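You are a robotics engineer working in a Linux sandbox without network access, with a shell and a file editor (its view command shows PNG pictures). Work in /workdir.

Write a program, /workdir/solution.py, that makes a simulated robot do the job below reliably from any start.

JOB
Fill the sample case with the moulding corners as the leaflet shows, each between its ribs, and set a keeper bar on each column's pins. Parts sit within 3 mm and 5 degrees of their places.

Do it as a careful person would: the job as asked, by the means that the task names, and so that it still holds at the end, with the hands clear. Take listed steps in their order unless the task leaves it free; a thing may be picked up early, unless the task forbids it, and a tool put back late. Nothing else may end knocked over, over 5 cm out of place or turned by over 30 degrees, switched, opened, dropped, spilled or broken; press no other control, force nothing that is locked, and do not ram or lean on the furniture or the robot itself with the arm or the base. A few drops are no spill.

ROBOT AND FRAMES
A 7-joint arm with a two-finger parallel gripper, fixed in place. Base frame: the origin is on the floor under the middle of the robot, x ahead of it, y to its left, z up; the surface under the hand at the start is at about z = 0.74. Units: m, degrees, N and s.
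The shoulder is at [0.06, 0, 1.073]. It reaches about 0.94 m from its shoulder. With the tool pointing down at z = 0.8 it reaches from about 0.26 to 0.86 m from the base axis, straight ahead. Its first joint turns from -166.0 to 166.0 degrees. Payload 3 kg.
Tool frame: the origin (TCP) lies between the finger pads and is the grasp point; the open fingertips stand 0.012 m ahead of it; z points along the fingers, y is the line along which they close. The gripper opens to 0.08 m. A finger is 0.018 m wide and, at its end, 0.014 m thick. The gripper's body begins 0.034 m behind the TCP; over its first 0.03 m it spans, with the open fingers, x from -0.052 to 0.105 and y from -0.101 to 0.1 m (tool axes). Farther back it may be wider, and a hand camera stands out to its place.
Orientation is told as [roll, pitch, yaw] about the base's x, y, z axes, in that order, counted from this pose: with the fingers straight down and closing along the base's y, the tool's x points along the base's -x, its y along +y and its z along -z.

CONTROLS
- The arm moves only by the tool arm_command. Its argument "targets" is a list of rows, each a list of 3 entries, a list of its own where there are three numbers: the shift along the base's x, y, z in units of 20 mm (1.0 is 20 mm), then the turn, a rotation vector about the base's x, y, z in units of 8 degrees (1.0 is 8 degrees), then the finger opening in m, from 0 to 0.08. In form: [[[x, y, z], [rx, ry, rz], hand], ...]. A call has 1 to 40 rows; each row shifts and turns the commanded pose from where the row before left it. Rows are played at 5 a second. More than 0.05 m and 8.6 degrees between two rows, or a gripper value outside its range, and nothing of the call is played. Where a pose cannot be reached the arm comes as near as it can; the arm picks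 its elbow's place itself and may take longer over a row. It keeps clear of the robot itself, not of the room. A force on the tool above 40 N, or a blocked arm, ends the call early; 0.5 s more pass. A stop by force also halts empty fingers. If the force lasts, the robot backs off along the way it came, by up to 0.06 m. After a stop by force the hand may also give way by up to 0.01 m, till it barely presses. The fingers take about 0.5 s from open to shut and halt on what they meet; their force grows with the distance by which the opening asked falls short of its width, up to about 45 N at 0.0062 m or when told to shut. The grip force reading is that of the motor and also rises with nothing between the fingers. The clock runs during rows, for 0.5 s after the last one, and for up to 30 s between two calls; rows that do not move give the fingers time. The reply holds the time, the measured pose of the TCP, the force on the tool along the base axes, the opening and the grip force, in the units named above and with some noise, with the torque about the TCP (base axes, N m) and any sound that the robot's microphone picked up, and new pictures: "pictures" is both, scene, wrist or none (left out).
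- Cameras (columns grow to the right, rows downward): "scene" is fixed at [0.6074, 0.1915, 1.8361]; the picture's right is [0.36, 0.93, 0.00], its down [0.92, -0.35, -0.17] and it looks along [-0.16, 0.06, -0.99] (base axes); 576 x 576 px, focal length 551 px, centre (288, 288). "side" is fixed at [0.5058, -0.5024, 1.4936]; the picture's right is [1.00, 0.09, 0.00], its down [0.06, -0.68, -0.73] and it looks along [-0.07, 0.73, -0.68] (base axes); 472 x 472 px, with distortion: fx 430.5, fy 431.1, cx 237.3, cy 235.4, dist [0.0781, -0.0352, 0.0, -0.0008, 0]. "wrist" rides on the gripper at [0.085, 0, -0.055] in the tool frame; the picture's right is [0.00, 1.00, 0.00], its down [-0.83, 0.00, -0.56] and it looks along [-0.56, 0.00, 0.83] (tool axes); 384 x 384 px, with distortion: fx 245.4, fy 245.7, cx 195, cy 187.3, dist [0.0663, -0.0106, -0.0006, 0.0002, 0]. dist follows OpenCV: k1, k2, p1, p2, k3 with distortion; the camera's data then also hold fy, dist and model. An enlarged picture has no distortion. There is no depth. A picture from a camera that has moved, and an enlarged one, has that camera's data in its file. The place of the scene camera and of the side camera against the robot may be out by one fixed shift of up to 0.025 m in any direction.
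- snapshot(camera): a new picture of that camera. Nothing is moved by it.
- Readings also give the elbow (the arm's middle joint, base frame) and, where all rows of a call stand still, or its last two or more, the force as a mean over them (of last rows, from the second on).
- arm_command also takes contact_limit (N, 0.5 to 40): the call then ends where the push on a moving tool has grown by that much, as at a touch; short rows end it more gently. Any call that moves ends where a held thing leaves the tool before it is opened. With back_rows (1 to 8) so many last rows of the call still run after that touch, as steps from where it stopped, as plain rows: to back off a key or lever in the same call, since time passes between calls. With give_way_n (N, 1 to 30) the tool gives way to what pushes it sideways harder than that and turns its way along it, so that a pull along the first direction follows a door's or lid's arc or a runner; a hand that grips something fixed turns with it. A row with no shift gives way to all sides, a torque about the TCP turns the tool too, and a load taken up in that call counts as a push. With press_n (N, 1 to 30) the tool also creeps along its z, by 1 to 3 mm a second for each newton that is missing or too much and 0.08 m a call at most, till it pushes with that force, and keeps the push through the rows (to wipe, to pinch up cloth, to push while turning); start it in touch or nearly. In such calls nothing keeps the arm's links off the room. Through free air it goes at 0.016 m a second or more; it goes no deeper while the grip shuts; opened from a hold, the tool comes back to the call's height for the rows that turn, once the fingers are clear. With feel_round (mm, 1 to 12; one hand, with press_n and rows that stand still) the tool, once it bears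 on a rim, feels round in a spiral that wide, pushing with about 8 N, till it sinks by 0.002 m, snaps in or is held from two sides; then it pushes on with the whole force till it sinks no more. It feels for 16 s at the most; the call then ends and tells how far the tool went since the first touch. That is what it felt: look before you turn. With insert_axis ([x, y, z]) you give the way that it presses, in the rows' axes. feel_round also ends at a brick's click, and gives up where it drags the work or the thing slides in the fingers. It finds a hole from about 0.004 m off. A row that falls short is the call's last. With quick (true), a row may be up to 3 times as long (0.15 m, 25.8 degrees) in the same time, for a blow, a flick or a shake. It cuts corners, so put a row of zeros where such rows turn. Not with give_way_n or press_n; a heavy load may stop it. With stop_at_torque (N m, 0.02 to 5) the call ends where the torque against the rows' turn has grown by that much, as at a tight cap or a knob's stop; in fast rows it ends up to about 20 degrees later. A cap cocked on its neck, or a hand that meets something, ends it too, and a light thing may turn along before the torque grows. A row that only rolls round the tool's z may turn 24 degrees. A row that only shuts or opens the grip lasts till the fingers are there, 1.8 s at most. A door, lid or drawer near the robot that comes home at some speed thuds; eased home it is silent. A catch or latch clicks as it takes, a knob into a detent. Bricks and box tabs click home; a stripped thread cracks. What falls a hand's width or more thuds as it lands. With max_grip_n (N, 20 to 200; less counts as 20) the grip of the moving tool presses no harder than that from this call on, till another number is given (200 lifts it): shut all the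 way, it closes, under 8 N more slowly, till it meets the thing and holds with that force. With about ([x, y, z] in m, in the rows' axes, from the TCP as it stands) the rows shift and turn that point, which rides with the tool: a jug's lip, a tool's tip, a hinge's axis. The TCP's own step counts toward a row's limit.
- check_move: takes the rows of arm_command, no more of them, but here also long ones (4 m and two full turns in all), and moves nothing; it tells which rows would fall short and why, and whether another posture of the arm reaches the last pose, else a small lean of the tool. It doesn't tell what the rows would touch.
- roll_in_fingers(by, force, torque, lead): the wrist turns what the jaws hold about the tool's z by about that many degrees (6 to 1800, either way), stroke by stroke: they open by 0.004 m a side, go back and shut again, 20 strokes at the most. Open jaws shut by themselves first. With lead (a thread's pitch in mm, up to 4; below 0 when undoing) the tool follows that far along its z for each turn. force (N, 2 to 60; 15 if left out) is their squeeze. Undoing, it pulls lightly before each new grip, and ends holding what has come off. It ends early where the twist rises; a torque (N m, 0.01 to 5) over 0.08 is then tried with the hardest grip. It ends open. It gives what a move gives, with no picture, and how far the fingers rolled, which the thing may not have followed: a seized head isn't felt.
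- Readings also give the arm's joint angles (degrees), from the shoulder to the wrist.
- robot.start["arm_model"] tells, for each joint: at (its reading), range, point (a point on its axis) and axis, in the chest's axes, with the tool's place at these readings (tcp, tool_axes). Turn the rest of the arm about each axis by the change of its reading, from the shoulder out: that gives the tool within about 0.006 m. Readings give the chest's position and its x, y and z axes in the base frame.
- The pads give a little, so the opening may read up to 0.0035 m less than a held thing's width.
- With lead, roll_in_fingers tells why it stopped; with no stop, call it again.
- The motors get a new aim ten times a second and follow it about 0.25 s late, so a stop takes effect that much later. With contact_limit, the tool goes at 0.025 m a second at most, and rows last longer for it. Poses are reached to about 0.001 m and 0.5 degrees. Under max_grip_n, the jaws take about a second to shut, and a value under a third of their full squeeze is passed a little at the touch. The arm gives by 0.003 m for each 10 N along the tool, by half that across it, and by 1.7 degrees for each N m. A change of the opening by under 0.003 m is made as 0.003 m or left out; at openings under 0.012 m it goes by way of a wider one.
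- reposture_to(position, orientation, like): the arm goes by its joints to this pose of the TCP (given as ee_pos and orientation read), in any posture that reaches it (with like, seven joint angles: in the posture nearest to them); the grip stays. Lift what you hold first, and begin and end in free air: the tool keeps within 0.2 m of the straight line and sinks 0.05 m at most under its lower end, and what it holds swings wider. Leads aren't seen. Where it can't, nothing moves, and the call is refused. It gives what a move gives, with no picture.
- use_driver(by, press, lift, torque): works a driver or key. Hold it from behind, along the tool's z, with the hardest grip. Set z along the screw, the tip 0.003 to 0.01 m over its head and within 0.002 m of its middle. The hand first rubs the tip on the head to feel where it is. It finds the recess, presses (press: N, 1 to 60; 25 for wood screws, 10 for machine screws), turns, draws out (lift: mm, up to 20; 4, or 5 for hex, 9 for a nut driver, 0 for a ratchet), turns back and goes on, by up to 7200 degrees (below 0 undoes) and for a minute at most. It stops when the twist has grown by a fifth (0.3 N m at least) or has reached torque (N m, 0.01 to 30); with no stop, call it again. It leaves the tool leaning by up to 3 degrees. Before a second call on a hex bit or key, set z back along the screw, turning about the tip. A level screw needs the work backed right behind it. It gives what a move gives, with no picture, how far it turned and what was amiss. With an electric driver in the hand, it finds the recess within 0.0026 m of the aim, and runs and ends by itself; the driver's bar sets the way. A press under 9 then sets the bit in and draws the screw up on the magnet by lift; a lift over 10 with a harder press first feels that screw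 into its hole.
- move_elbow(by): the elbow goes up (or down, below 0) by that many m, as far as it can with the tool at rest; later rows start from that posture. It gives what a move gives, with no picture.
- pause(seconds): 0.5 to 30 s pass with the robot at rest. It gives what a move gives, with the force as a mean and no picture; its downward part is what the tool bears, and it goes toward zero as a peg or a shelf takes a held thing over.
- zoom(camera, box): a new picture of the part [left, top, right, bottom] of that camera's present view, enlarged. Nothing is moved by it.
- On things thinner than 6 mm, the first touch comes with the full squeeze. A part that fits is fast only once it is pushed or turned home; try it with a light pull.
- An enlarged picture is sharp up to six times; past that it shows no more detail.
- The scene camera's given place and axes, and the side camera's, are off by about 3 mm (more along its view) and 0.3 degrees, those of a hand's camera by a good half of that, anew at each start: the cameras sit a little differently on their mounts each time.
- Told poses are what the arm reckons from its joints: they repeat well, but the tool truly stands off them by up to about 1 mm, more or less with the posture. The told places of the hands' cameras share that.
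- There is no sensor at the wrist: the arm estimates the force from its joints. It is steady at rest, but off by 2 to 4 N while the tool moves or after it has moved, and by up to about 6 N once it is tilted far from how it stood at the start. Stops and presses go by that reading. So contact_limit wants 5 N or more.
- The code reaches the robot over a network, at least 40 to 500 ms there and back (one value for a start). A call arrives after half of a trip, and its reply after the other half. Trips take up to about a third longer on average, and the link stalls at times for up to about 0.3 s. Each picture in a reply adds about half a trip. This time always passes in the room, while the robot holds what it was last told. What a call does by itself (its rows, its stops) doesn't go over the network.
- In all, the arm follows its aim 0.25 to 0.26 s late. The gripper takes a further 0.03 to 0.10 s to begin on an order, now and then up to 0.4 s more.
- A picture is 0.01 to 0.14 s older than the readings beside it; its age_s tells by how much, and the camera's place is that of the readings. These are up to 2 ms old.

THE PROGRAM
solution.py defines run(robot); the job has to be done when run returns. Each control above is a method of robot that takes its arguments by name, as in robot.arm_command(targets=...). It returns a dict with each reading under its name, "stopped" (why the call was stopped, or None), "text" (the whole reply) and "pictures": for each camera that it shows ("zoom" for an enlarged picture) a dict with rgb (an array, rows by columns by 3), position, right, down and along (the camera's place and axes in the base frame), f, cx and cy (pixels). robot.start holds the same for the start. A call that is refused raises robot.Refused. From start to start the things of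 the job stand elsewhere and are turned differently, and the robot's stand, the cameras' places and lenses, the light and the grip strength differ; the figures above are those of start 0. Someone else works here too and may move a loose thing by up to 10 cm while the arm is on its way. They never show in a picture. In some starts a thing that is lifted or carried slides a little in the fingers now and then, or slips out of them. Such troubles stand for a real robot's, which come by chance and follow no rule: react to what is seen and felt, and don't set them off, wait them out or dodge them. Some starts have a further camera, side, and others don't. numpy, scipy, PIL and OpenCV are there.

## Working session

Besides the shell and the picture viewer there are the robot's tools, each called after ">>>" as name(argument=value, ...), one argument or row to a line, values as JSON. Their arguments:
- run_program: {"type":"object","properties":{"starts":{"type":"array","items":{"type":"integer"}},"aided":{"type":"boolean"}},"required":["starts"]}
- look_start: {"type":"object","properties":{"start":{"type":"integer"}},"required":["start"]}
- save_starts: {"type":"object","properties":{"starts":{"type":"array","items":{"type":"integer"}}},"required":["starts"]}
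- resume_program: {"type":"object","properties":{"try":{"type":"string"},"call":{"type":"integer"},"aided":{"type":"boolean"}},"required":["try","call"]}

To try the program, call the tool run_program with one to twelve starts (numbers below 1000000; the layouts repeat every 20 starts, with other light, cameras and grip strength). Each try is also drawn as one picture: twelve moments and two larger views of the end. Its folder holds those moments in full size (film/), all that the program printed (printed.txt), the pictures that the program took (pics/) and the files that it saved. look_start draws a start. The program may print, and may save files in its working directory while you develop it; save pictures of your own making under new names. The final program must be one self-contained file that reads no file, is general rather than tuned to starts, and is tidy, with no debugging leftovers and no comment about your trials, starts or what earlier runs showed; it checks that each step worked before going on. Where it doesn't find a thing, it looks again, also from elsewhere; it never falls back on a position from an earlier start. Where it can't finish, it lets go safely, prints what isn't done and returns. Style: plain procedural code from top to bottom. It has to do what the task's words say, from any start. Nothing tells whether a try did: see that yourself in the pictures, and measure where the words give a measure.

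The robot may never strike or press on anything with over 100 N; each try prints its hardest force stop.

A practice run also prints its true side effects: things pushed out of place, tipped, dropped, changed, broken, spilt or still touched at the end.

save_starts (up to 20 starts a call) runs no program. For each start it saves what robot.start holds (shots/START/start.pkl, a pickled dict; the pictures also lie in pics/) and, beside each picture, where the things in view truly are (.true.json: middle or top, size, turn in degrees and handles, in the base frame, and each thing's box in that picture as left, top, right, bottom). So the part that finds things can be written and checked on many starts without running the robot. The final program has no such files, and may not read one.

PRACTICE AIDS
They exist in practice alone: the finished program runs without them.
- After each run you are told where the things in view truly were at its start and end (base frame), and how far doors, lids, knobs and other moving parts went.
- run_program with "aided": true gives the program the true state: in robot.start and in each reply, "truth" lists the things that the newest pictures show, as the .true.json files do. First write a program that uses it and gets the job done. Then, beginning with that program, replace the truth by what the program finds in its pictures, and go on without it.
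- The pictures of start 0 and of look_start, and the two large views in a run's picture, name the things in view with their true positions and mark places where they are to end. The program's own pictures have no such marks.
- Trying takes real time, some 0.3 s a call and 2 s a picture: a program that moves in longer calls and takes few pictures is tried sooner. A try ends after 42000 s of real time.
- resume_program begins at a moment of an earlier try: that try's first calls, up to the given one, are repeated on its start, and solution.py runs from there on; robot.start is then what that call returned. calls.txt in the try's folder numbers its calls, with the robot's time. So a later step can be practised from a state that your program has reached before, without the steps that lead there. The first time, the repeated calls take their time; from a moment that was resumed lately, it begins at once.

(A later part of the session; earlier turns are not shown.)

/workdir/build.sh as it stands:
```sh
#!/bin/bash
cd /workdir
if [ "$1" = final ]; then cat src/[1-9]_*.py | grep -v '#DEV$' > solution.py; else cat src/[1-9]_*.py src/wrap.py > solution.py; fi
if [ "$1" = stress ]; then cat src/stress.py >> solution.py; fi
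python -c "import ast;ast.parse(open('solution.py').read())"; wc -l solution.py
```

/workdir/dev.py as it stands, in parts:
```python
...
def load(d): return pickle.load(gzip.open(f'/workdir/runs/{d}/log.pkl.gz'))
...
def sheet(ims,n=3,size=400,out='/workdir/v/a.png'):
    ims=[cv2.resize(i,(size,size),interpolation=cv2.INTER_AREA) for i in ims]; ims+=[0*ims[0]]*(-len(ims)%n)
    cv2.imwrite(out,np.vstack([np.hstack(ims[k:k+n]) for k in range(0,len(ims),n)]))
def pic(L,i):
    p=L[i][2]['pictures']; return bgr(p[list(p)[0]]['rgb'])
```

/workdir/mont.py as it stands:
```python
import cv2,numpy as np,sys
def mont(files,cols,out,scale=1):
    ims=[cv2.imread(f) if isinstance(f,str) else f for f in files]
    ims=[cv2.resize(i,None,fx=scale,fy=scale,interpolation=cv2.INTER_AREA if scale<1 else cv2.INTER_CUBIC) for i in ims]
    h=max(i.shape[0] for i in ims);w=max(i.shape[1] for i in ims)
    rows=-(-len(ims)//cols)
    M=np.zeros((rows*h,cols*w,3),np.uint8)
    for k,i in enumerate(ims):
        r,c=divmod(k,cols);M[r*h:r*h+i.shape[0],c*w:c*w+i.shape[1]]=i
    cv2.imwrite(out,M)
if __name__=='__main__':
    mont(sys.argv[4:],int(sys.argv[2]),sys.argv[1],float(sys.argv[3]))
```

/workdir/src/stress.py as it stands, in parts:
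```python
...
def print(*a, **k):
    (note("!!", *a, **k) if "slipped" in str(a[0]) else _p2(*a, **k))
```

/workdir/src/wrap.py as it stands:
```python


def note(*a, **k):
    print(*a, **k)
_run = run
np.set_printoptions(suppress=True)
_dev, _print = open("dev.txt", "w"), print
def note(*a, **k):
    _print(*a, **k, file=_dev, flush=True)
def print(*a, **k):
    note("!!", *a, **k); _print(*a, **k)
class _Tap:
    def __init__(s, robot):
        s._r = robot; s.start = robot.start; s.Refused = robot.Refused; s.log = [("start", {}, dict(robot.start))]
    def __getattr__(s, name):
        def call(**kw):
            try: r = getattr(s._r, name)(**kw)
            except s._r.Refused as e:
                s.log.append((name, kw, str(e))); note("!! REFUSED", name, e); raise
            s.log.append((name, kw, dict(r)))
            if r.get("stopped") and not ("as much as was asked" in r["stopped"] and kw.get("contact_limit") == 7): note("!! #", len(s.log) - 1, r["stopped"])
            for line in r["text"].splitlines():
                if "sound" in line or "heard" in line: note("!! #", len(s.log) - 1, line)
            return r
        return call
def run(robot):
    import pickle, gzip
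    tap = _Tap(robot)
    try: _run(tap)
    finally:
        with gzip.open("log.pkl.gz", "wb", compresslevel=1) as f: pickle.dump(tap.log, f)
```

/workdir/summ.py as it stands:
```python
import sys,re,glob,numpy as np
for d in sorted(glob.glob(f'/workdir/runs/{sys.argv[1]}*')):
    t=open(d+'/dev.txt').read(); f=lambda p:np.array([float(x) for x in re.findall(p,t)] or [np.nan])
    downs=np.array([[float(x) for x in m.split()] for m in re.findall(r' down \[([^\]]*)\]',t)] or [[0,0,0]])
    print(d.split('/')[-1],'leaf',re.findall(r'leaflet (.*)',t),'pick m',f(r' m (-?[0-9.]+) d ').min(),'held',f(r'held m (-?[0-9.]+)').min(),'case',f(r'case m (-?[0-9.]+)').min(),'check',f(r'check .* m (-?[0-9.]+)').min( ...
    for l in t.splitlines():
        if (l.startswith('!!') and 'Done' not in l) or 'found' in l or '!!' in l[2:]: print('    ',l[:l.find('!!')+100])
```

```bash
cd /workdir && ./build.sh; python summ.py 014 | grep -v "unwound\|slipped"
```

```text
1061 solution.py
014_start16 leaf ['1.56 True'] pick m 0.42 held 0.49 case 0.47 check 0.45 off 2.0 steer 0.7 descents 14 blocked 0 
     !! DROP flat black corner 10 of 14 call 33
     !! GAVE UP the flat black corner is nowhere to be seen 129
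     !! DROP flat white corner 16 of 40 call 136
        found [183.8 211.2  10.9] yaw -91.3 tilt 3.0 0.45
     !! flat white corner: the hand finds no room to take it
        found [183.3 211.3  11.3] yaw -91.1 tilt 3.0 0.44
     !! flat white corner: the hand finds no room to take it
        found [183.2 211.6  11.9] yaw -91.2 tilt 1.8 0.49
     !! flat white corner: the hand finds no room to take it
        found [437.  243.6  17.1] yaw 100.9 tilt 5.7 0.41
     !! flat white corner: the hand finds no room to take it
        found [183.5 211.8  11.6] yaw -91.2 tilt 2.3 0.46
     !! flat white corner: the hand finds no room to take it
        found [183.6 211.7  11.6] yaw -91.1 tilt 2.0 0.48
     !! flat white corner: the hand finds no room to take it
        found [183.8 211.4  10.6] yaw -91.3 tilt 2.5 0.45
     !! flat white corner: the hand finds no room to take it
        found [182.9 211.5  11.8] yaw -91.3 tilt 3.2 0.46
     !! flat white corner: the hand finds no room to take it
        found [183.4 211.8  11.2] yaw -91.1 tilt 3.1 0.46
     !! flat white corner: the hand finds no room to take it
     !! GAVE UP the flat white corner could not be seated 926
     !! DROP flat gold corner 5 of 10 call 933
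        found [ 16.4 187.  -10.3] yaw 125.6 tilt 19.9 0.77
     !! # 959 stopped in row 14: the force on the tool changed by as much as was asked; the commanded pos
     !! flat red corner: the fingers met something on the way down
        found [  -8.8 -223.    -9.9] yaw 136.7 tilt 2.2 0.64
     !! # 969 stopped in row 13: the force on the tool changed by as much as was asked; the commanded pos
     !! flat red corner: the fingers met something on the way down
        found [  -8.8 -223.2   -9.8] yaw 136.9 tilt 2.2 0.65
     !! # 991 stopped in row 14: the force on the tool changed by as much as was asked; the commanded pos
     !! flat red corner: the fingers met something on the way down
        found [  -9.  -223.2   -9.9] yaw 137.0 tilt 1.6 0.66
     !! # 1001 stopped in row 12: the force on the tool changed by as much as was asked; the commanded po
     !! flat red corner: the fingers met something on the way down
        found [  -8.7 -223.2  -10.4] yaw 137.3 tilt 1.5 0.66
     !! # 1011 stopped in row 14: the force on the tool changed by as much as was asked; the commanded po
     !! flat red corner: the fingers met something on the way down
        found [  -9.  -223.   -10.5] yaw 137.6 tilt 1.7 0.66
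     !! # 1033 stopped in row 12: the force on the tool changed by as much as was asked; the commanded po
     !! flat red corner: the fingers met something on the way down
        found [  -8.7 -223.1  -10.2] yaw 137.9 tilt 1.6 0.66
     !! # 1043 stopped in row 15: the force on the tool changed by as much as was asked; the commanded po
     !! flat red corner: the fingers met something on the way down
        found [  -8.8 -223.3  -10.4] yaw 137.9 tilt 1.5 0.67
     !! # 1053 stopped in row 13: the force on the tool changed by as much as was asked; the commanded po
     !! flat red corner: the fingers met something on the way down
        found [  -8.7 -223.5  -10.2] yaw 138.2 tilt 1.3 0.69
     !! # 1075 stopped in row 14: the force on the tool changed by as much as was asked; the commanded po
     !! flat red corner: the fingers met something on the way down
        found [  -8.9 -223.5  -10.2] yaw 138.6 tilt 1.4 0.71
     !! # 1085 stopped in row 12: the force on the tool changed by as much as was asked; the commanded po
     !! flat red corner: the fingers met something on the way down
     !! GAVE UP the flat red corner could not be seated 1087
     !! DROP flat brown corner 17 of 19 call 1094
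        found [-66.4 119.1  10.6] yaw 149.1 tilt 12.3 0.63
     !! DROP round red corner 12 of 38 call 1123
        found [  33.1 -295.4   -2.1] yaw -100.4 tilt 9.8 0.62
     !! round red corner: it has slid too far in the fingers
        found [-27.7 218.9  -4.9] yaw 136.0 tilt 0.9 0.76
     !! round red corner: it is no longer where it was
        found [-27.6 219.2  -5.6] yaw 136.3 tilt 0.8 0.76
     !! round red corner: it is no longer where it was
        found [-27.8 218.8  -5.2] yaw 135.8 tilt 0.4 0.75
     !! round red corner: it is no longer where it was
        found [-27.8 218.7  -5.5] yaw 135.9 tilt 0.2 0.76
     !! round red corner: it is no longer where it was
        found [-27.9 218.9  -5.5] yaw 136.0 tilt 0.9 0.75
     !! round red corner: it is no longer where it was
        found [-27.8 218.9  -5.3] yaw 136.0 tilt 0.3 0.76
     !! round red corner: it is no longer where it was
        found [-27.9 218.8  -5.3] yaw 135.9 tilt 0.7 0.75
     !! round red corner: it is no longer where it was
        found [-27.8 218.9  -5.2] yaw 136.0 tilt 1.2 0.75
     !! round red corner: it is no longer where it was
     !! GAVE UP the round red corner could not be seated 1242
     !! DROP round brown corner 14 of 19 call 1248
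        found [ 71.  100.5   8. ] yaw 128.5 tilt 7.5 0.46
     !! DROP round black corner 14 of 17 call 1275
        found [ 31.1 -43.9  -0.2] yaw 139.6 tilt 7.0 0.48
     !! DROP round gold corner 15 of 18 call 1301
        found [-10.1  51.7   6.4] yaw 134.8 tilt 0.9 0.63
     !! DROP round white corner 5 of 38 call 1329
        found [-149.  -324.    -8.9] yaw -28.9 tilt 0.8 0.82
     !! round white corner: it has slid too far in the fingers
        found [-89.4 224.   -8.5] yaw 134.9 tilt 1.3 0.8
     !! stepped white corner: the hand finds no room to take it
        found [ 69.7 328.3  -9.9] yaw 135.0 tilt 0.4 0.66
     !! stepped white corner: the hand finds no room to take it
        found [ 69.9 328.3 -10.3] yaw 135.0 tilt 0.1 0.69
     !! DROP stepped white corner 18 of 22 call 1411
        found [123.4 -67.8  -0.4] yaw 82.2 tilt 7.0 0.62
     !! DROP stepped gold corner 9 of 15 call 1437
        found [  67.3 -217.3    6.1] yaw 130.3 tilt 1.1 0.66
     !! DROP stepped brown corner 5 of 21 call 1463
        found [ 97.1 210.5   8.8] yaw 132.0 tilt 17.7 0.67
     !! # 1492 stopped in row 6: the held thing left the tool; the commanded pose is now the measured one
     !! DROP stepped black corner 19 of 40 call 1494
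        found [-133.1  302.7   -9.8] yaw -31.1 tilt 0.5 0.58
     !! DROP stepped red corner 4 of 14 call 1523
        found [  39.8 -219.1  -10.8] yaw 134.4 tilt 0.7 0.7
     !! DROP keeper bar for the flat column 6 of 18 call 1558
        found [ -0.5 352.6 -10. ] yaw 0.1 tilt 0.2 0.86
     !! DROP keeper bar for the round column 6 of 21 call 1588
        found [  -1.2 -333.4  -10.4] yaw 1.0 tilt 0.0 0.85
     !! DROP keeper bar for the stepped column 9 of 19 call 1617
        found [  -0.9 -311.6  -10.8] yaw 0.3 tilt 0.2 0.85
014_start17 leaf ['1.58 True'] pick m 0.4 held 0.22 case 0.34 check 0.44 off 2.5 steer 0.8 descents 20 blocked 4 
     !! DROP flat black corner 12 of 14 call 33
        found [ 98.  143.6  26. ] yaw 120.8 tilt 36.9 0.5
     !! flat black corner: it cannot be made out in the fingers
        found [-33.1 226.5  -9.8] yaw 135.7 tilt 1.2 0.77
     !! DROP flat white corner 21 of 40 call 177
        found [ -14.1 -234.9   15.6] yaw 73.3 tilt 30.9 0.72
     !! flat white corner: it cannot be made out in the fingers
        found [ 75.7 100.2  -1. ] yaw 135.8 tilt 0.3 0.73
     !! DROP flat gold corner 6 of 10 call 217
        found [ 23.1 153.7  14. ] yaw 118.9 tilt 23.5 0.83
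     !! DROP flat red corner 14 of 18 call 244
        found [-33.9  35.7  -0.5] yaw 124.8 tilt 8.1 0.75
     !! # 252 stopped in row 14: the force on the tool changed by as much as was asked; the commanded pos
     !! flat red corner: the fingers met something on the way down
        found [-34.5  36.   -1.2] yaw 124.7 tilt 9.4 0.75
     !! # 274 stopped in row 14: the force on the tool changed by as much as was asked; the commanded pos
     !! flat red corner: the fingers met something on the way down
        found [-34.6  35.9  -1.5] yaw 124.7 tilt 9.8 0.74
     !! # 284 stopped in row 14: the force on the tool changed by as much as was asked; the commanded pos
     !! flat red corner: the fingers met something on the way down
        found [-34.7  36.   -1.1] yaw 124.7 tilt 9.5 0.74
     !! DROP flat brown corner 10 of 19 call 314
        found [  3.6 242.9 -11.1] yaw 135.9 tilt 0.1 0.79
     !! DROP round red corner 4 of 38 call 345
        found [  14.9 -323.4  -10.1] yaw -37.7 tilt 0.3 0.79
     !! DROP round brown corner 13 of 19 call 371
        found [ 70.  121.9  19.4] yaw 114.3 tilt 14.5 0.64
     !! DROP round black corner 14 of 17 call 397
        found [ 30.4 -42.8  -0.2] yaw 141.2 tilt 6.8 0.49
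     !! DROP round gold corner 13 of 18 call 425
        found [-22.   96.3  16. ] yaw 135.4 tilt 1.3 0.63
     !! round gold corner: it has slid too far in the fingers
        found [-90.4 223.2 -11.1] yaw 135.0 tilt 0.3 0.7
     !! DROP round white corner 29 of 38 call 501
        found [ -76.9 -187.9   -9.9] yaw 146.7 tilt 17.9 0.78
     !! # 509 stopped in row 13: the force on the tool changed by as much as was asked; the commanded pos
     !! round white corner: it has slid too far in the fingers
        found [-90.5 224.6  -9.5] yaw 135.7 tilt 1.0 0.8
     !! DROP stepped white corner 18 of 20 call 557
        found [115.9 -73.4   5.8] yaw 132.0 tilt 11.4 0.61
     !! DROP stepped gold corner 8 of 15 call 584
        found [  38.8 -256.7   14.1] yaw 113.1 tilt 25.1 0.56
     !! DROP stepped brown corner 8 of 21 call 611
        found [ 13.8 188.7 -10.6] yaw 125.8 tilt 18.9 0.64
     !! # 619 stopped in row 15: the force on the tool changed by as much as was asked; the commanded pos
     !! stepped brown corner: the fingers met something on the way down
        found [ 11.2 189.2 -11. ] yaw 123.6 tilt 17.7 0.66
     !! DROP stepped black corner 28 of 40 call 660
        found [-25.8 203.5 -11.2] yaw 129.7 tilt 1.1 0.65
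     !! DROP stepped red corner 11 of 14 call 687
        found [ -71.1 -141.4    6.6] yaw 133.9 tilt 1.9 0.71
     !! DROP keeper bar for the flat column 15 of 18 call 721
        found [  -9.6 -402.3    3.8] yaw -0.0 tilt 0.1 0.66
     !! keeper bar for the flat column: the jaws closed to 0 mm
        found [  -0.7 -398.1  -10.2] yaw -0.1 tilt 0.2 0.87
     !! DROP keeper bar for the round column 16 of 23 call 808
        found [  -0.8 -150.3    7. ] yaw 0.1 tilt 0.1 0.68
     !! keeper bar for the round column: the hand finds no room to take it
        found [  -0.9 -150.     6.6] yaw 0.1 tilt 0.0 0.64
     !! keeper bar for the round column: the hand finds no room to take it
        found [  -1.  -150.1    6.5] yaw 0.1 tilt 0.1 0.63
     !! keeper bar for the round column: the hand finds no room to take it
        found [  -1.  -150.     6.3] yaw 0.1 tilt 0.0 0.64
     !! keeper bar for the round column: the hand finds no room to take it
        found [  -0.9 -150.     6.5] yaw 0.1 tilt 0.1 0.64
     !! keeper bar for the round column: the hand finds no room to take it
        found [  -1.  -150.1    5.8] yaw 0.2 tilt 0.3 0.64
     !! keeper bar for the round column: the hand finds no room to take it
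        found [  -0.9 -150.     6.7] yaw 0.1 tilt 0.0 0.64
     !! keeper bar for the round column: the hand finds no room to take it
        found [  -1.  -150.1    6.7] yaw 0.0 tilt 0.0 0.63
     !! keeper bar for the round column: the hand finds no room to take it
        found [  -0.9 -150.     6.2] yaw 0.0 tilt 0.1 0.64
     !! keeper bar for the round column: the hand finds no room to take it
     !! GAVE UP the keeper bar for the round column could not be seated 916
        found [  -6.5 -156.8   19.6] yaw 0.2 tilt 0.4 0.41
     !! keeper bar for the stepped column: it is no longer where it was
        found [   9.6 -151.9   -4.3] yaw -0.1 tilt 1.0 0.53
     !! keeper bar for the stepped column: the hand finds no room to take it
        found [  -6.6 -156.7   19.6] yaw 0.2 tilt 0.3 0.41
     !! keeper bar for the stepped column: it is no longer where it was
        found [   5.1 -152.3   -3.3] yaw -0.0 tilt 0.0 0.61
     !! keeper bar for the stepped column: the hand finds no room to take it
        found [  -3.8 -156.7   19.8] yaw 0.3 tilt 0.4 0.4
     !! keeper bar for the stepped column: it is no longer where it was
        found [  -4.9 -158.3   35.7] yaw 0.5 tilt 1.0 0.49
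     !! keeper bar for the stepped column: it is no longer where it was
        found [  -5.6 -157.8   33.8] yaw 0.0 tilt 0.2 0.44
     !! keeper bar for the stepped column: it is no longer where it was
        found [   3.3 -152.2   -4. ] yaw -0.0 tilt 0.2 0.63
     !! keeper bar for the stepped column: the hand finds no room to take it
        found [  -3.3 -156.7   19.9] yaw 0.3 tilt 0.4 0.4
     !! keeper bar for the stepped column: it is no longer where it was
        found [   5.2 -152.4   -2.8] yaw 0.0 tilt 0.4 0.62
     !! keeper bar for the stepped column: the hand finds no room to take it
     !! GAVE UP the keeper bar for the stepped column could not be seated 1156
```

```bash
cd /workdir && cat >> dev.py <<'E'
def after(L,i,n=3): return [j for j in range(i,len(L)) if L[j][0]=='snapshot'][:n]
E
python -c "
from dev import *
L=load('014_start16')
ids=after(L,33,2)+after(L,955,1)+after(L,961,1)+after(L,1123,1)+after(L,1130,2)+after(L,1145,1)
print(ids)
ims=[pic(L,i) for i in ids]
for i,n in ((ids[0],'flat black'),(ids[2],'flat white'),(ids[4],'round red'),(ids[-1],'round red')):
    print([t for t in L[i][2]['truth'] if t['name'].startswith(n)])
L=load('014_start17')
ids=after(L,33,1)+after(L,177,1)+after(L,721,1)+after(L,808,1)
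sheet(ims+[pic(L,i) for i in ids],4,384)"
```

```text
[34, 36, 956, 962, 1124, 1130, 1136, 1145]
[{'name': 'flat black corner sample', 'centre': [0.659, 0.121, 0.784], 'size': [0.088, 0.054, 0.016], 'yaw': -82.0, 'tilt': 90, 'foot_top_z': [0.751, 0.817]}]
[{'name': 'flat white corner sample', 'centre': [0.512, -0.289, 0.768], 'size': [0.088, 0.054, 0.016], 'yaw': 146.0, 'tilt': 149, 'foot_top_z': [0.736, 0.801]}]
[{'name': 'round red corner sample', 'centre': [0.637, -0.369, 0.76], 'size': [0.088, 0.057, 0.017], 'yaw': -145.0, 'tilt': 180, 'foot_top_z': [0.752, 0.769]}]
[{'name': 'round red corner sample', 'centre': [0.53, 0.168, 0.76], 'size': [0.088, 0.057, 0.017], 'yaw': 91.0, 'tilt': 180, 'foot_top_z': [0.752, 0.769]}]
```

View /workdir/v/a.png

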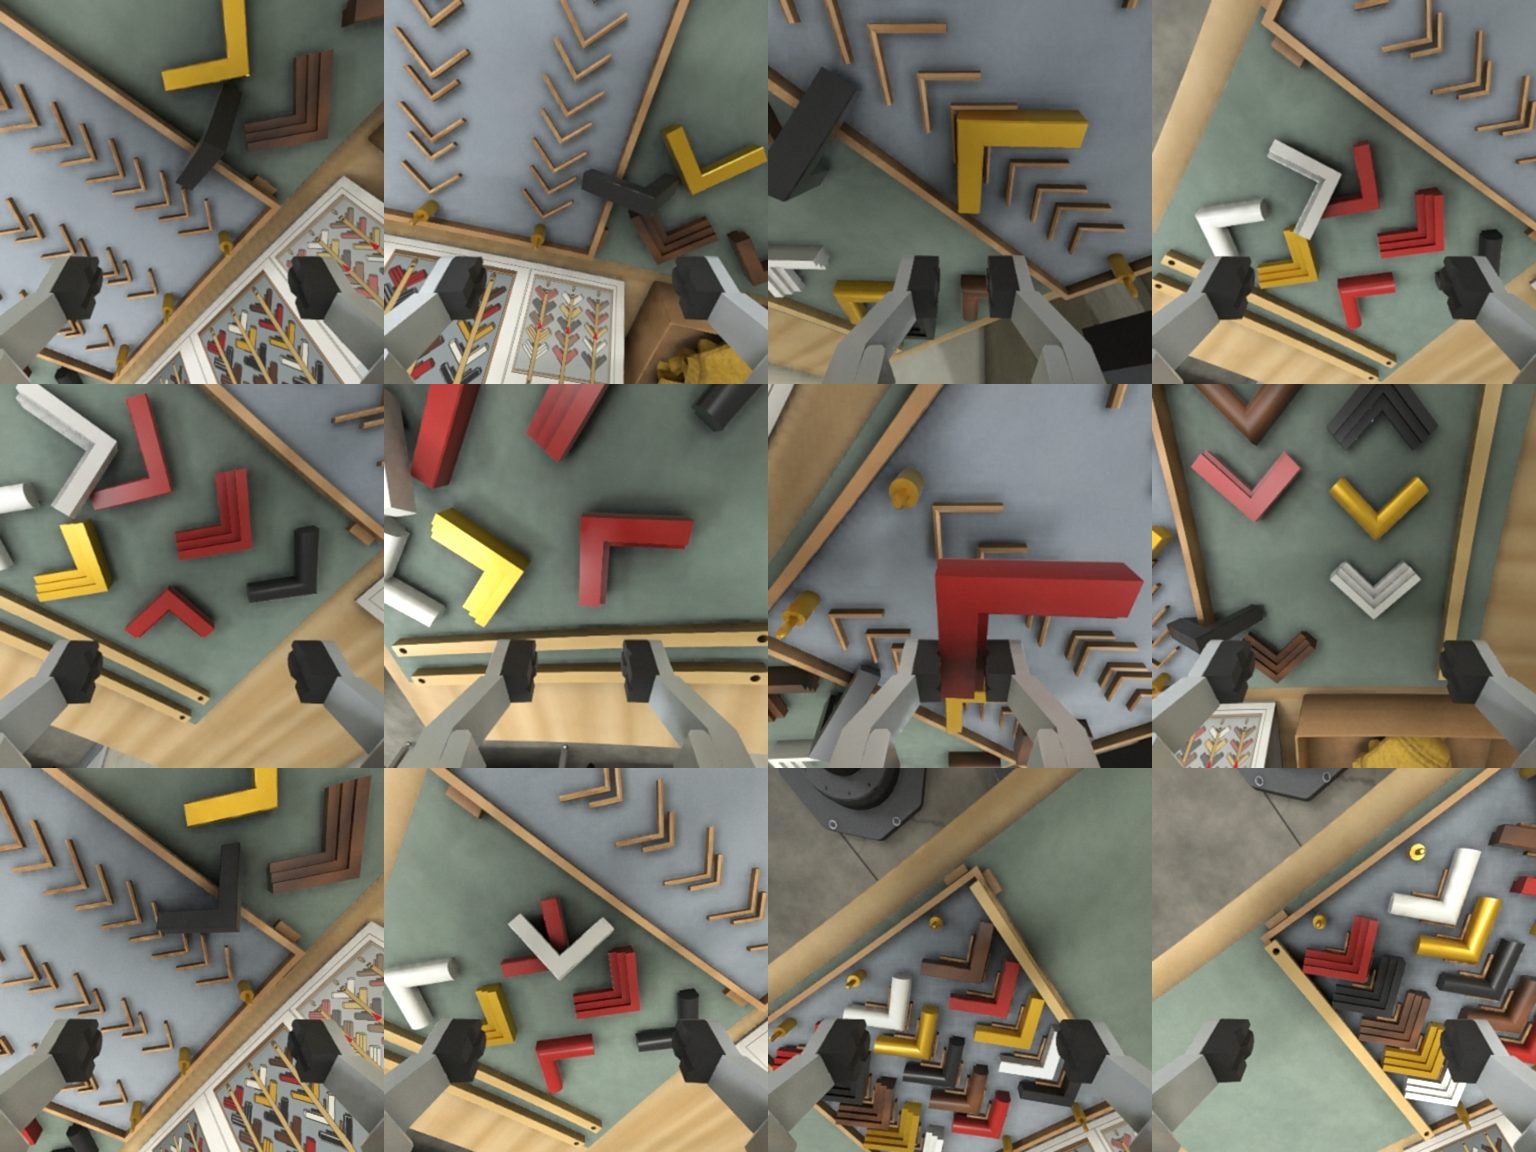

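```bash
cd /workdir && grep -h -B4 "slid too\|made out" runs/014*/dev.txt | grep -v found | cut -c1-150; python -c "
from dev import *
ims=[]
for d,starts in (('014_start16',(1329,)),('014_start17',(33,177,425,501))):
    L=load(d)
    for s in starts:
        c=[i for i in range(s+1,len(L)) if L[i][0]=='arm_command' and L[i][1]['targets'][0][2]==0 and L[i][2]['gripper_width']>.005][0]
        e=[i for i in range(c,len(L)) if L[i][0]=='arm_command' and L[i][1]['targets'][0][2]>0][0]
        sn=[i for i in range(c-3,e) if L[i][0]=='snapshot']; print(d,sn)
        ims+=[pic(L,sn[0]),pic(L,sn[-1])]
sheet(ims,4,384)"
```

```text
!! round red corner: it slipped out of the fingers
round red corner [  32.7 -296.    -2. ] yaw -100.6 tilt 10.2 m 0.55 d 0.9 grip [42.  9. 18.] 0.0 0.0 0.036
   w 17.0 held m 0.56 [-4.9 -1.3  6.3] [-0.9 -6.3  0.7]
!! round red corner: it has slid too far in the fingers
--
round white corner [-149.5 -324.    -9.2] yaw -29.0 tilt 0.9 m 0.84 d 0.6 grip [42.  9. 18.] 0.0 0.0 0.036
   w 16.6 held m 0.62 [ 0.7 -0.   2.7] [-0.1 -7.7 -0. ]
   w 16.6 held m 0.71 [ 1.9 -0.   3.1] [  0.6 -12.7   0.2]
!! round white corner: it has slid too far in the fingers
--
!! flat black corner: it slipped out of the fingers
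flat black corner [ 99.  143.4  25.4] yaw 121.2 tilt 37.0 m 0.61 d 1.5 grip [ 7. 42. 18.] -90.0 15.0 0.022
   w 13.3 held m 0.23 [ 0.2 -0.3  7.5] [  0.  -47.8   0.2]
!! flat black corner: it cannot be made out in the fingers
--
!! flat white corner: it slipped out of the fingers
flat white corner [ -14.  -235.5   16.4] yaw 73.1 tilt 31.1 m 0.79 d 0.9 grip [42.  7. 18.] 0.0 22.0 0.024
   w 13.2 held m 0.22 [-5.6 -0.1  6.4] [  0.8 -39.1  -0.6]
!! flat white corner: it cannot be made out in the fingers
--
!! round gold corner: it slipped out of the fingers
round gold corner [-21.8  95.7  15.5] yaw 135.5 tilt 0.3 m 0.76 d 1.4 grip [42.  9. 18.] 0.0 0.0 0.036
   w 16.7 held m 0.76 [ 4.9 -0.4  9.6] [ -0.1 -34.8  -0.3]
!! round gold corner: it has slid too far in the fingers
--
round white corner [ -76.7 -187.8   -9.7] yaw 147.0 tilt 18.0 m 0.79 d 0.4 grip [47.  9. 18.] 0.0 0.0 0.036
!! # 509 stopped in row 13: the force on the tool changed by as much as was asked; the commanded pose now lies on the row's line, as far along as the 
   w 16.8 held m 0.65 [-0.5  0.   5. ] [0.6 5.4 0.5]
!! round white corner: it has slid too far in the fingers
014_start16 [1336, 1341, 1343]
014_start17 [128, 132]
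014_start17 [184, 188]
014_start17 [432, 436]
014_start17 [508, 513]
```

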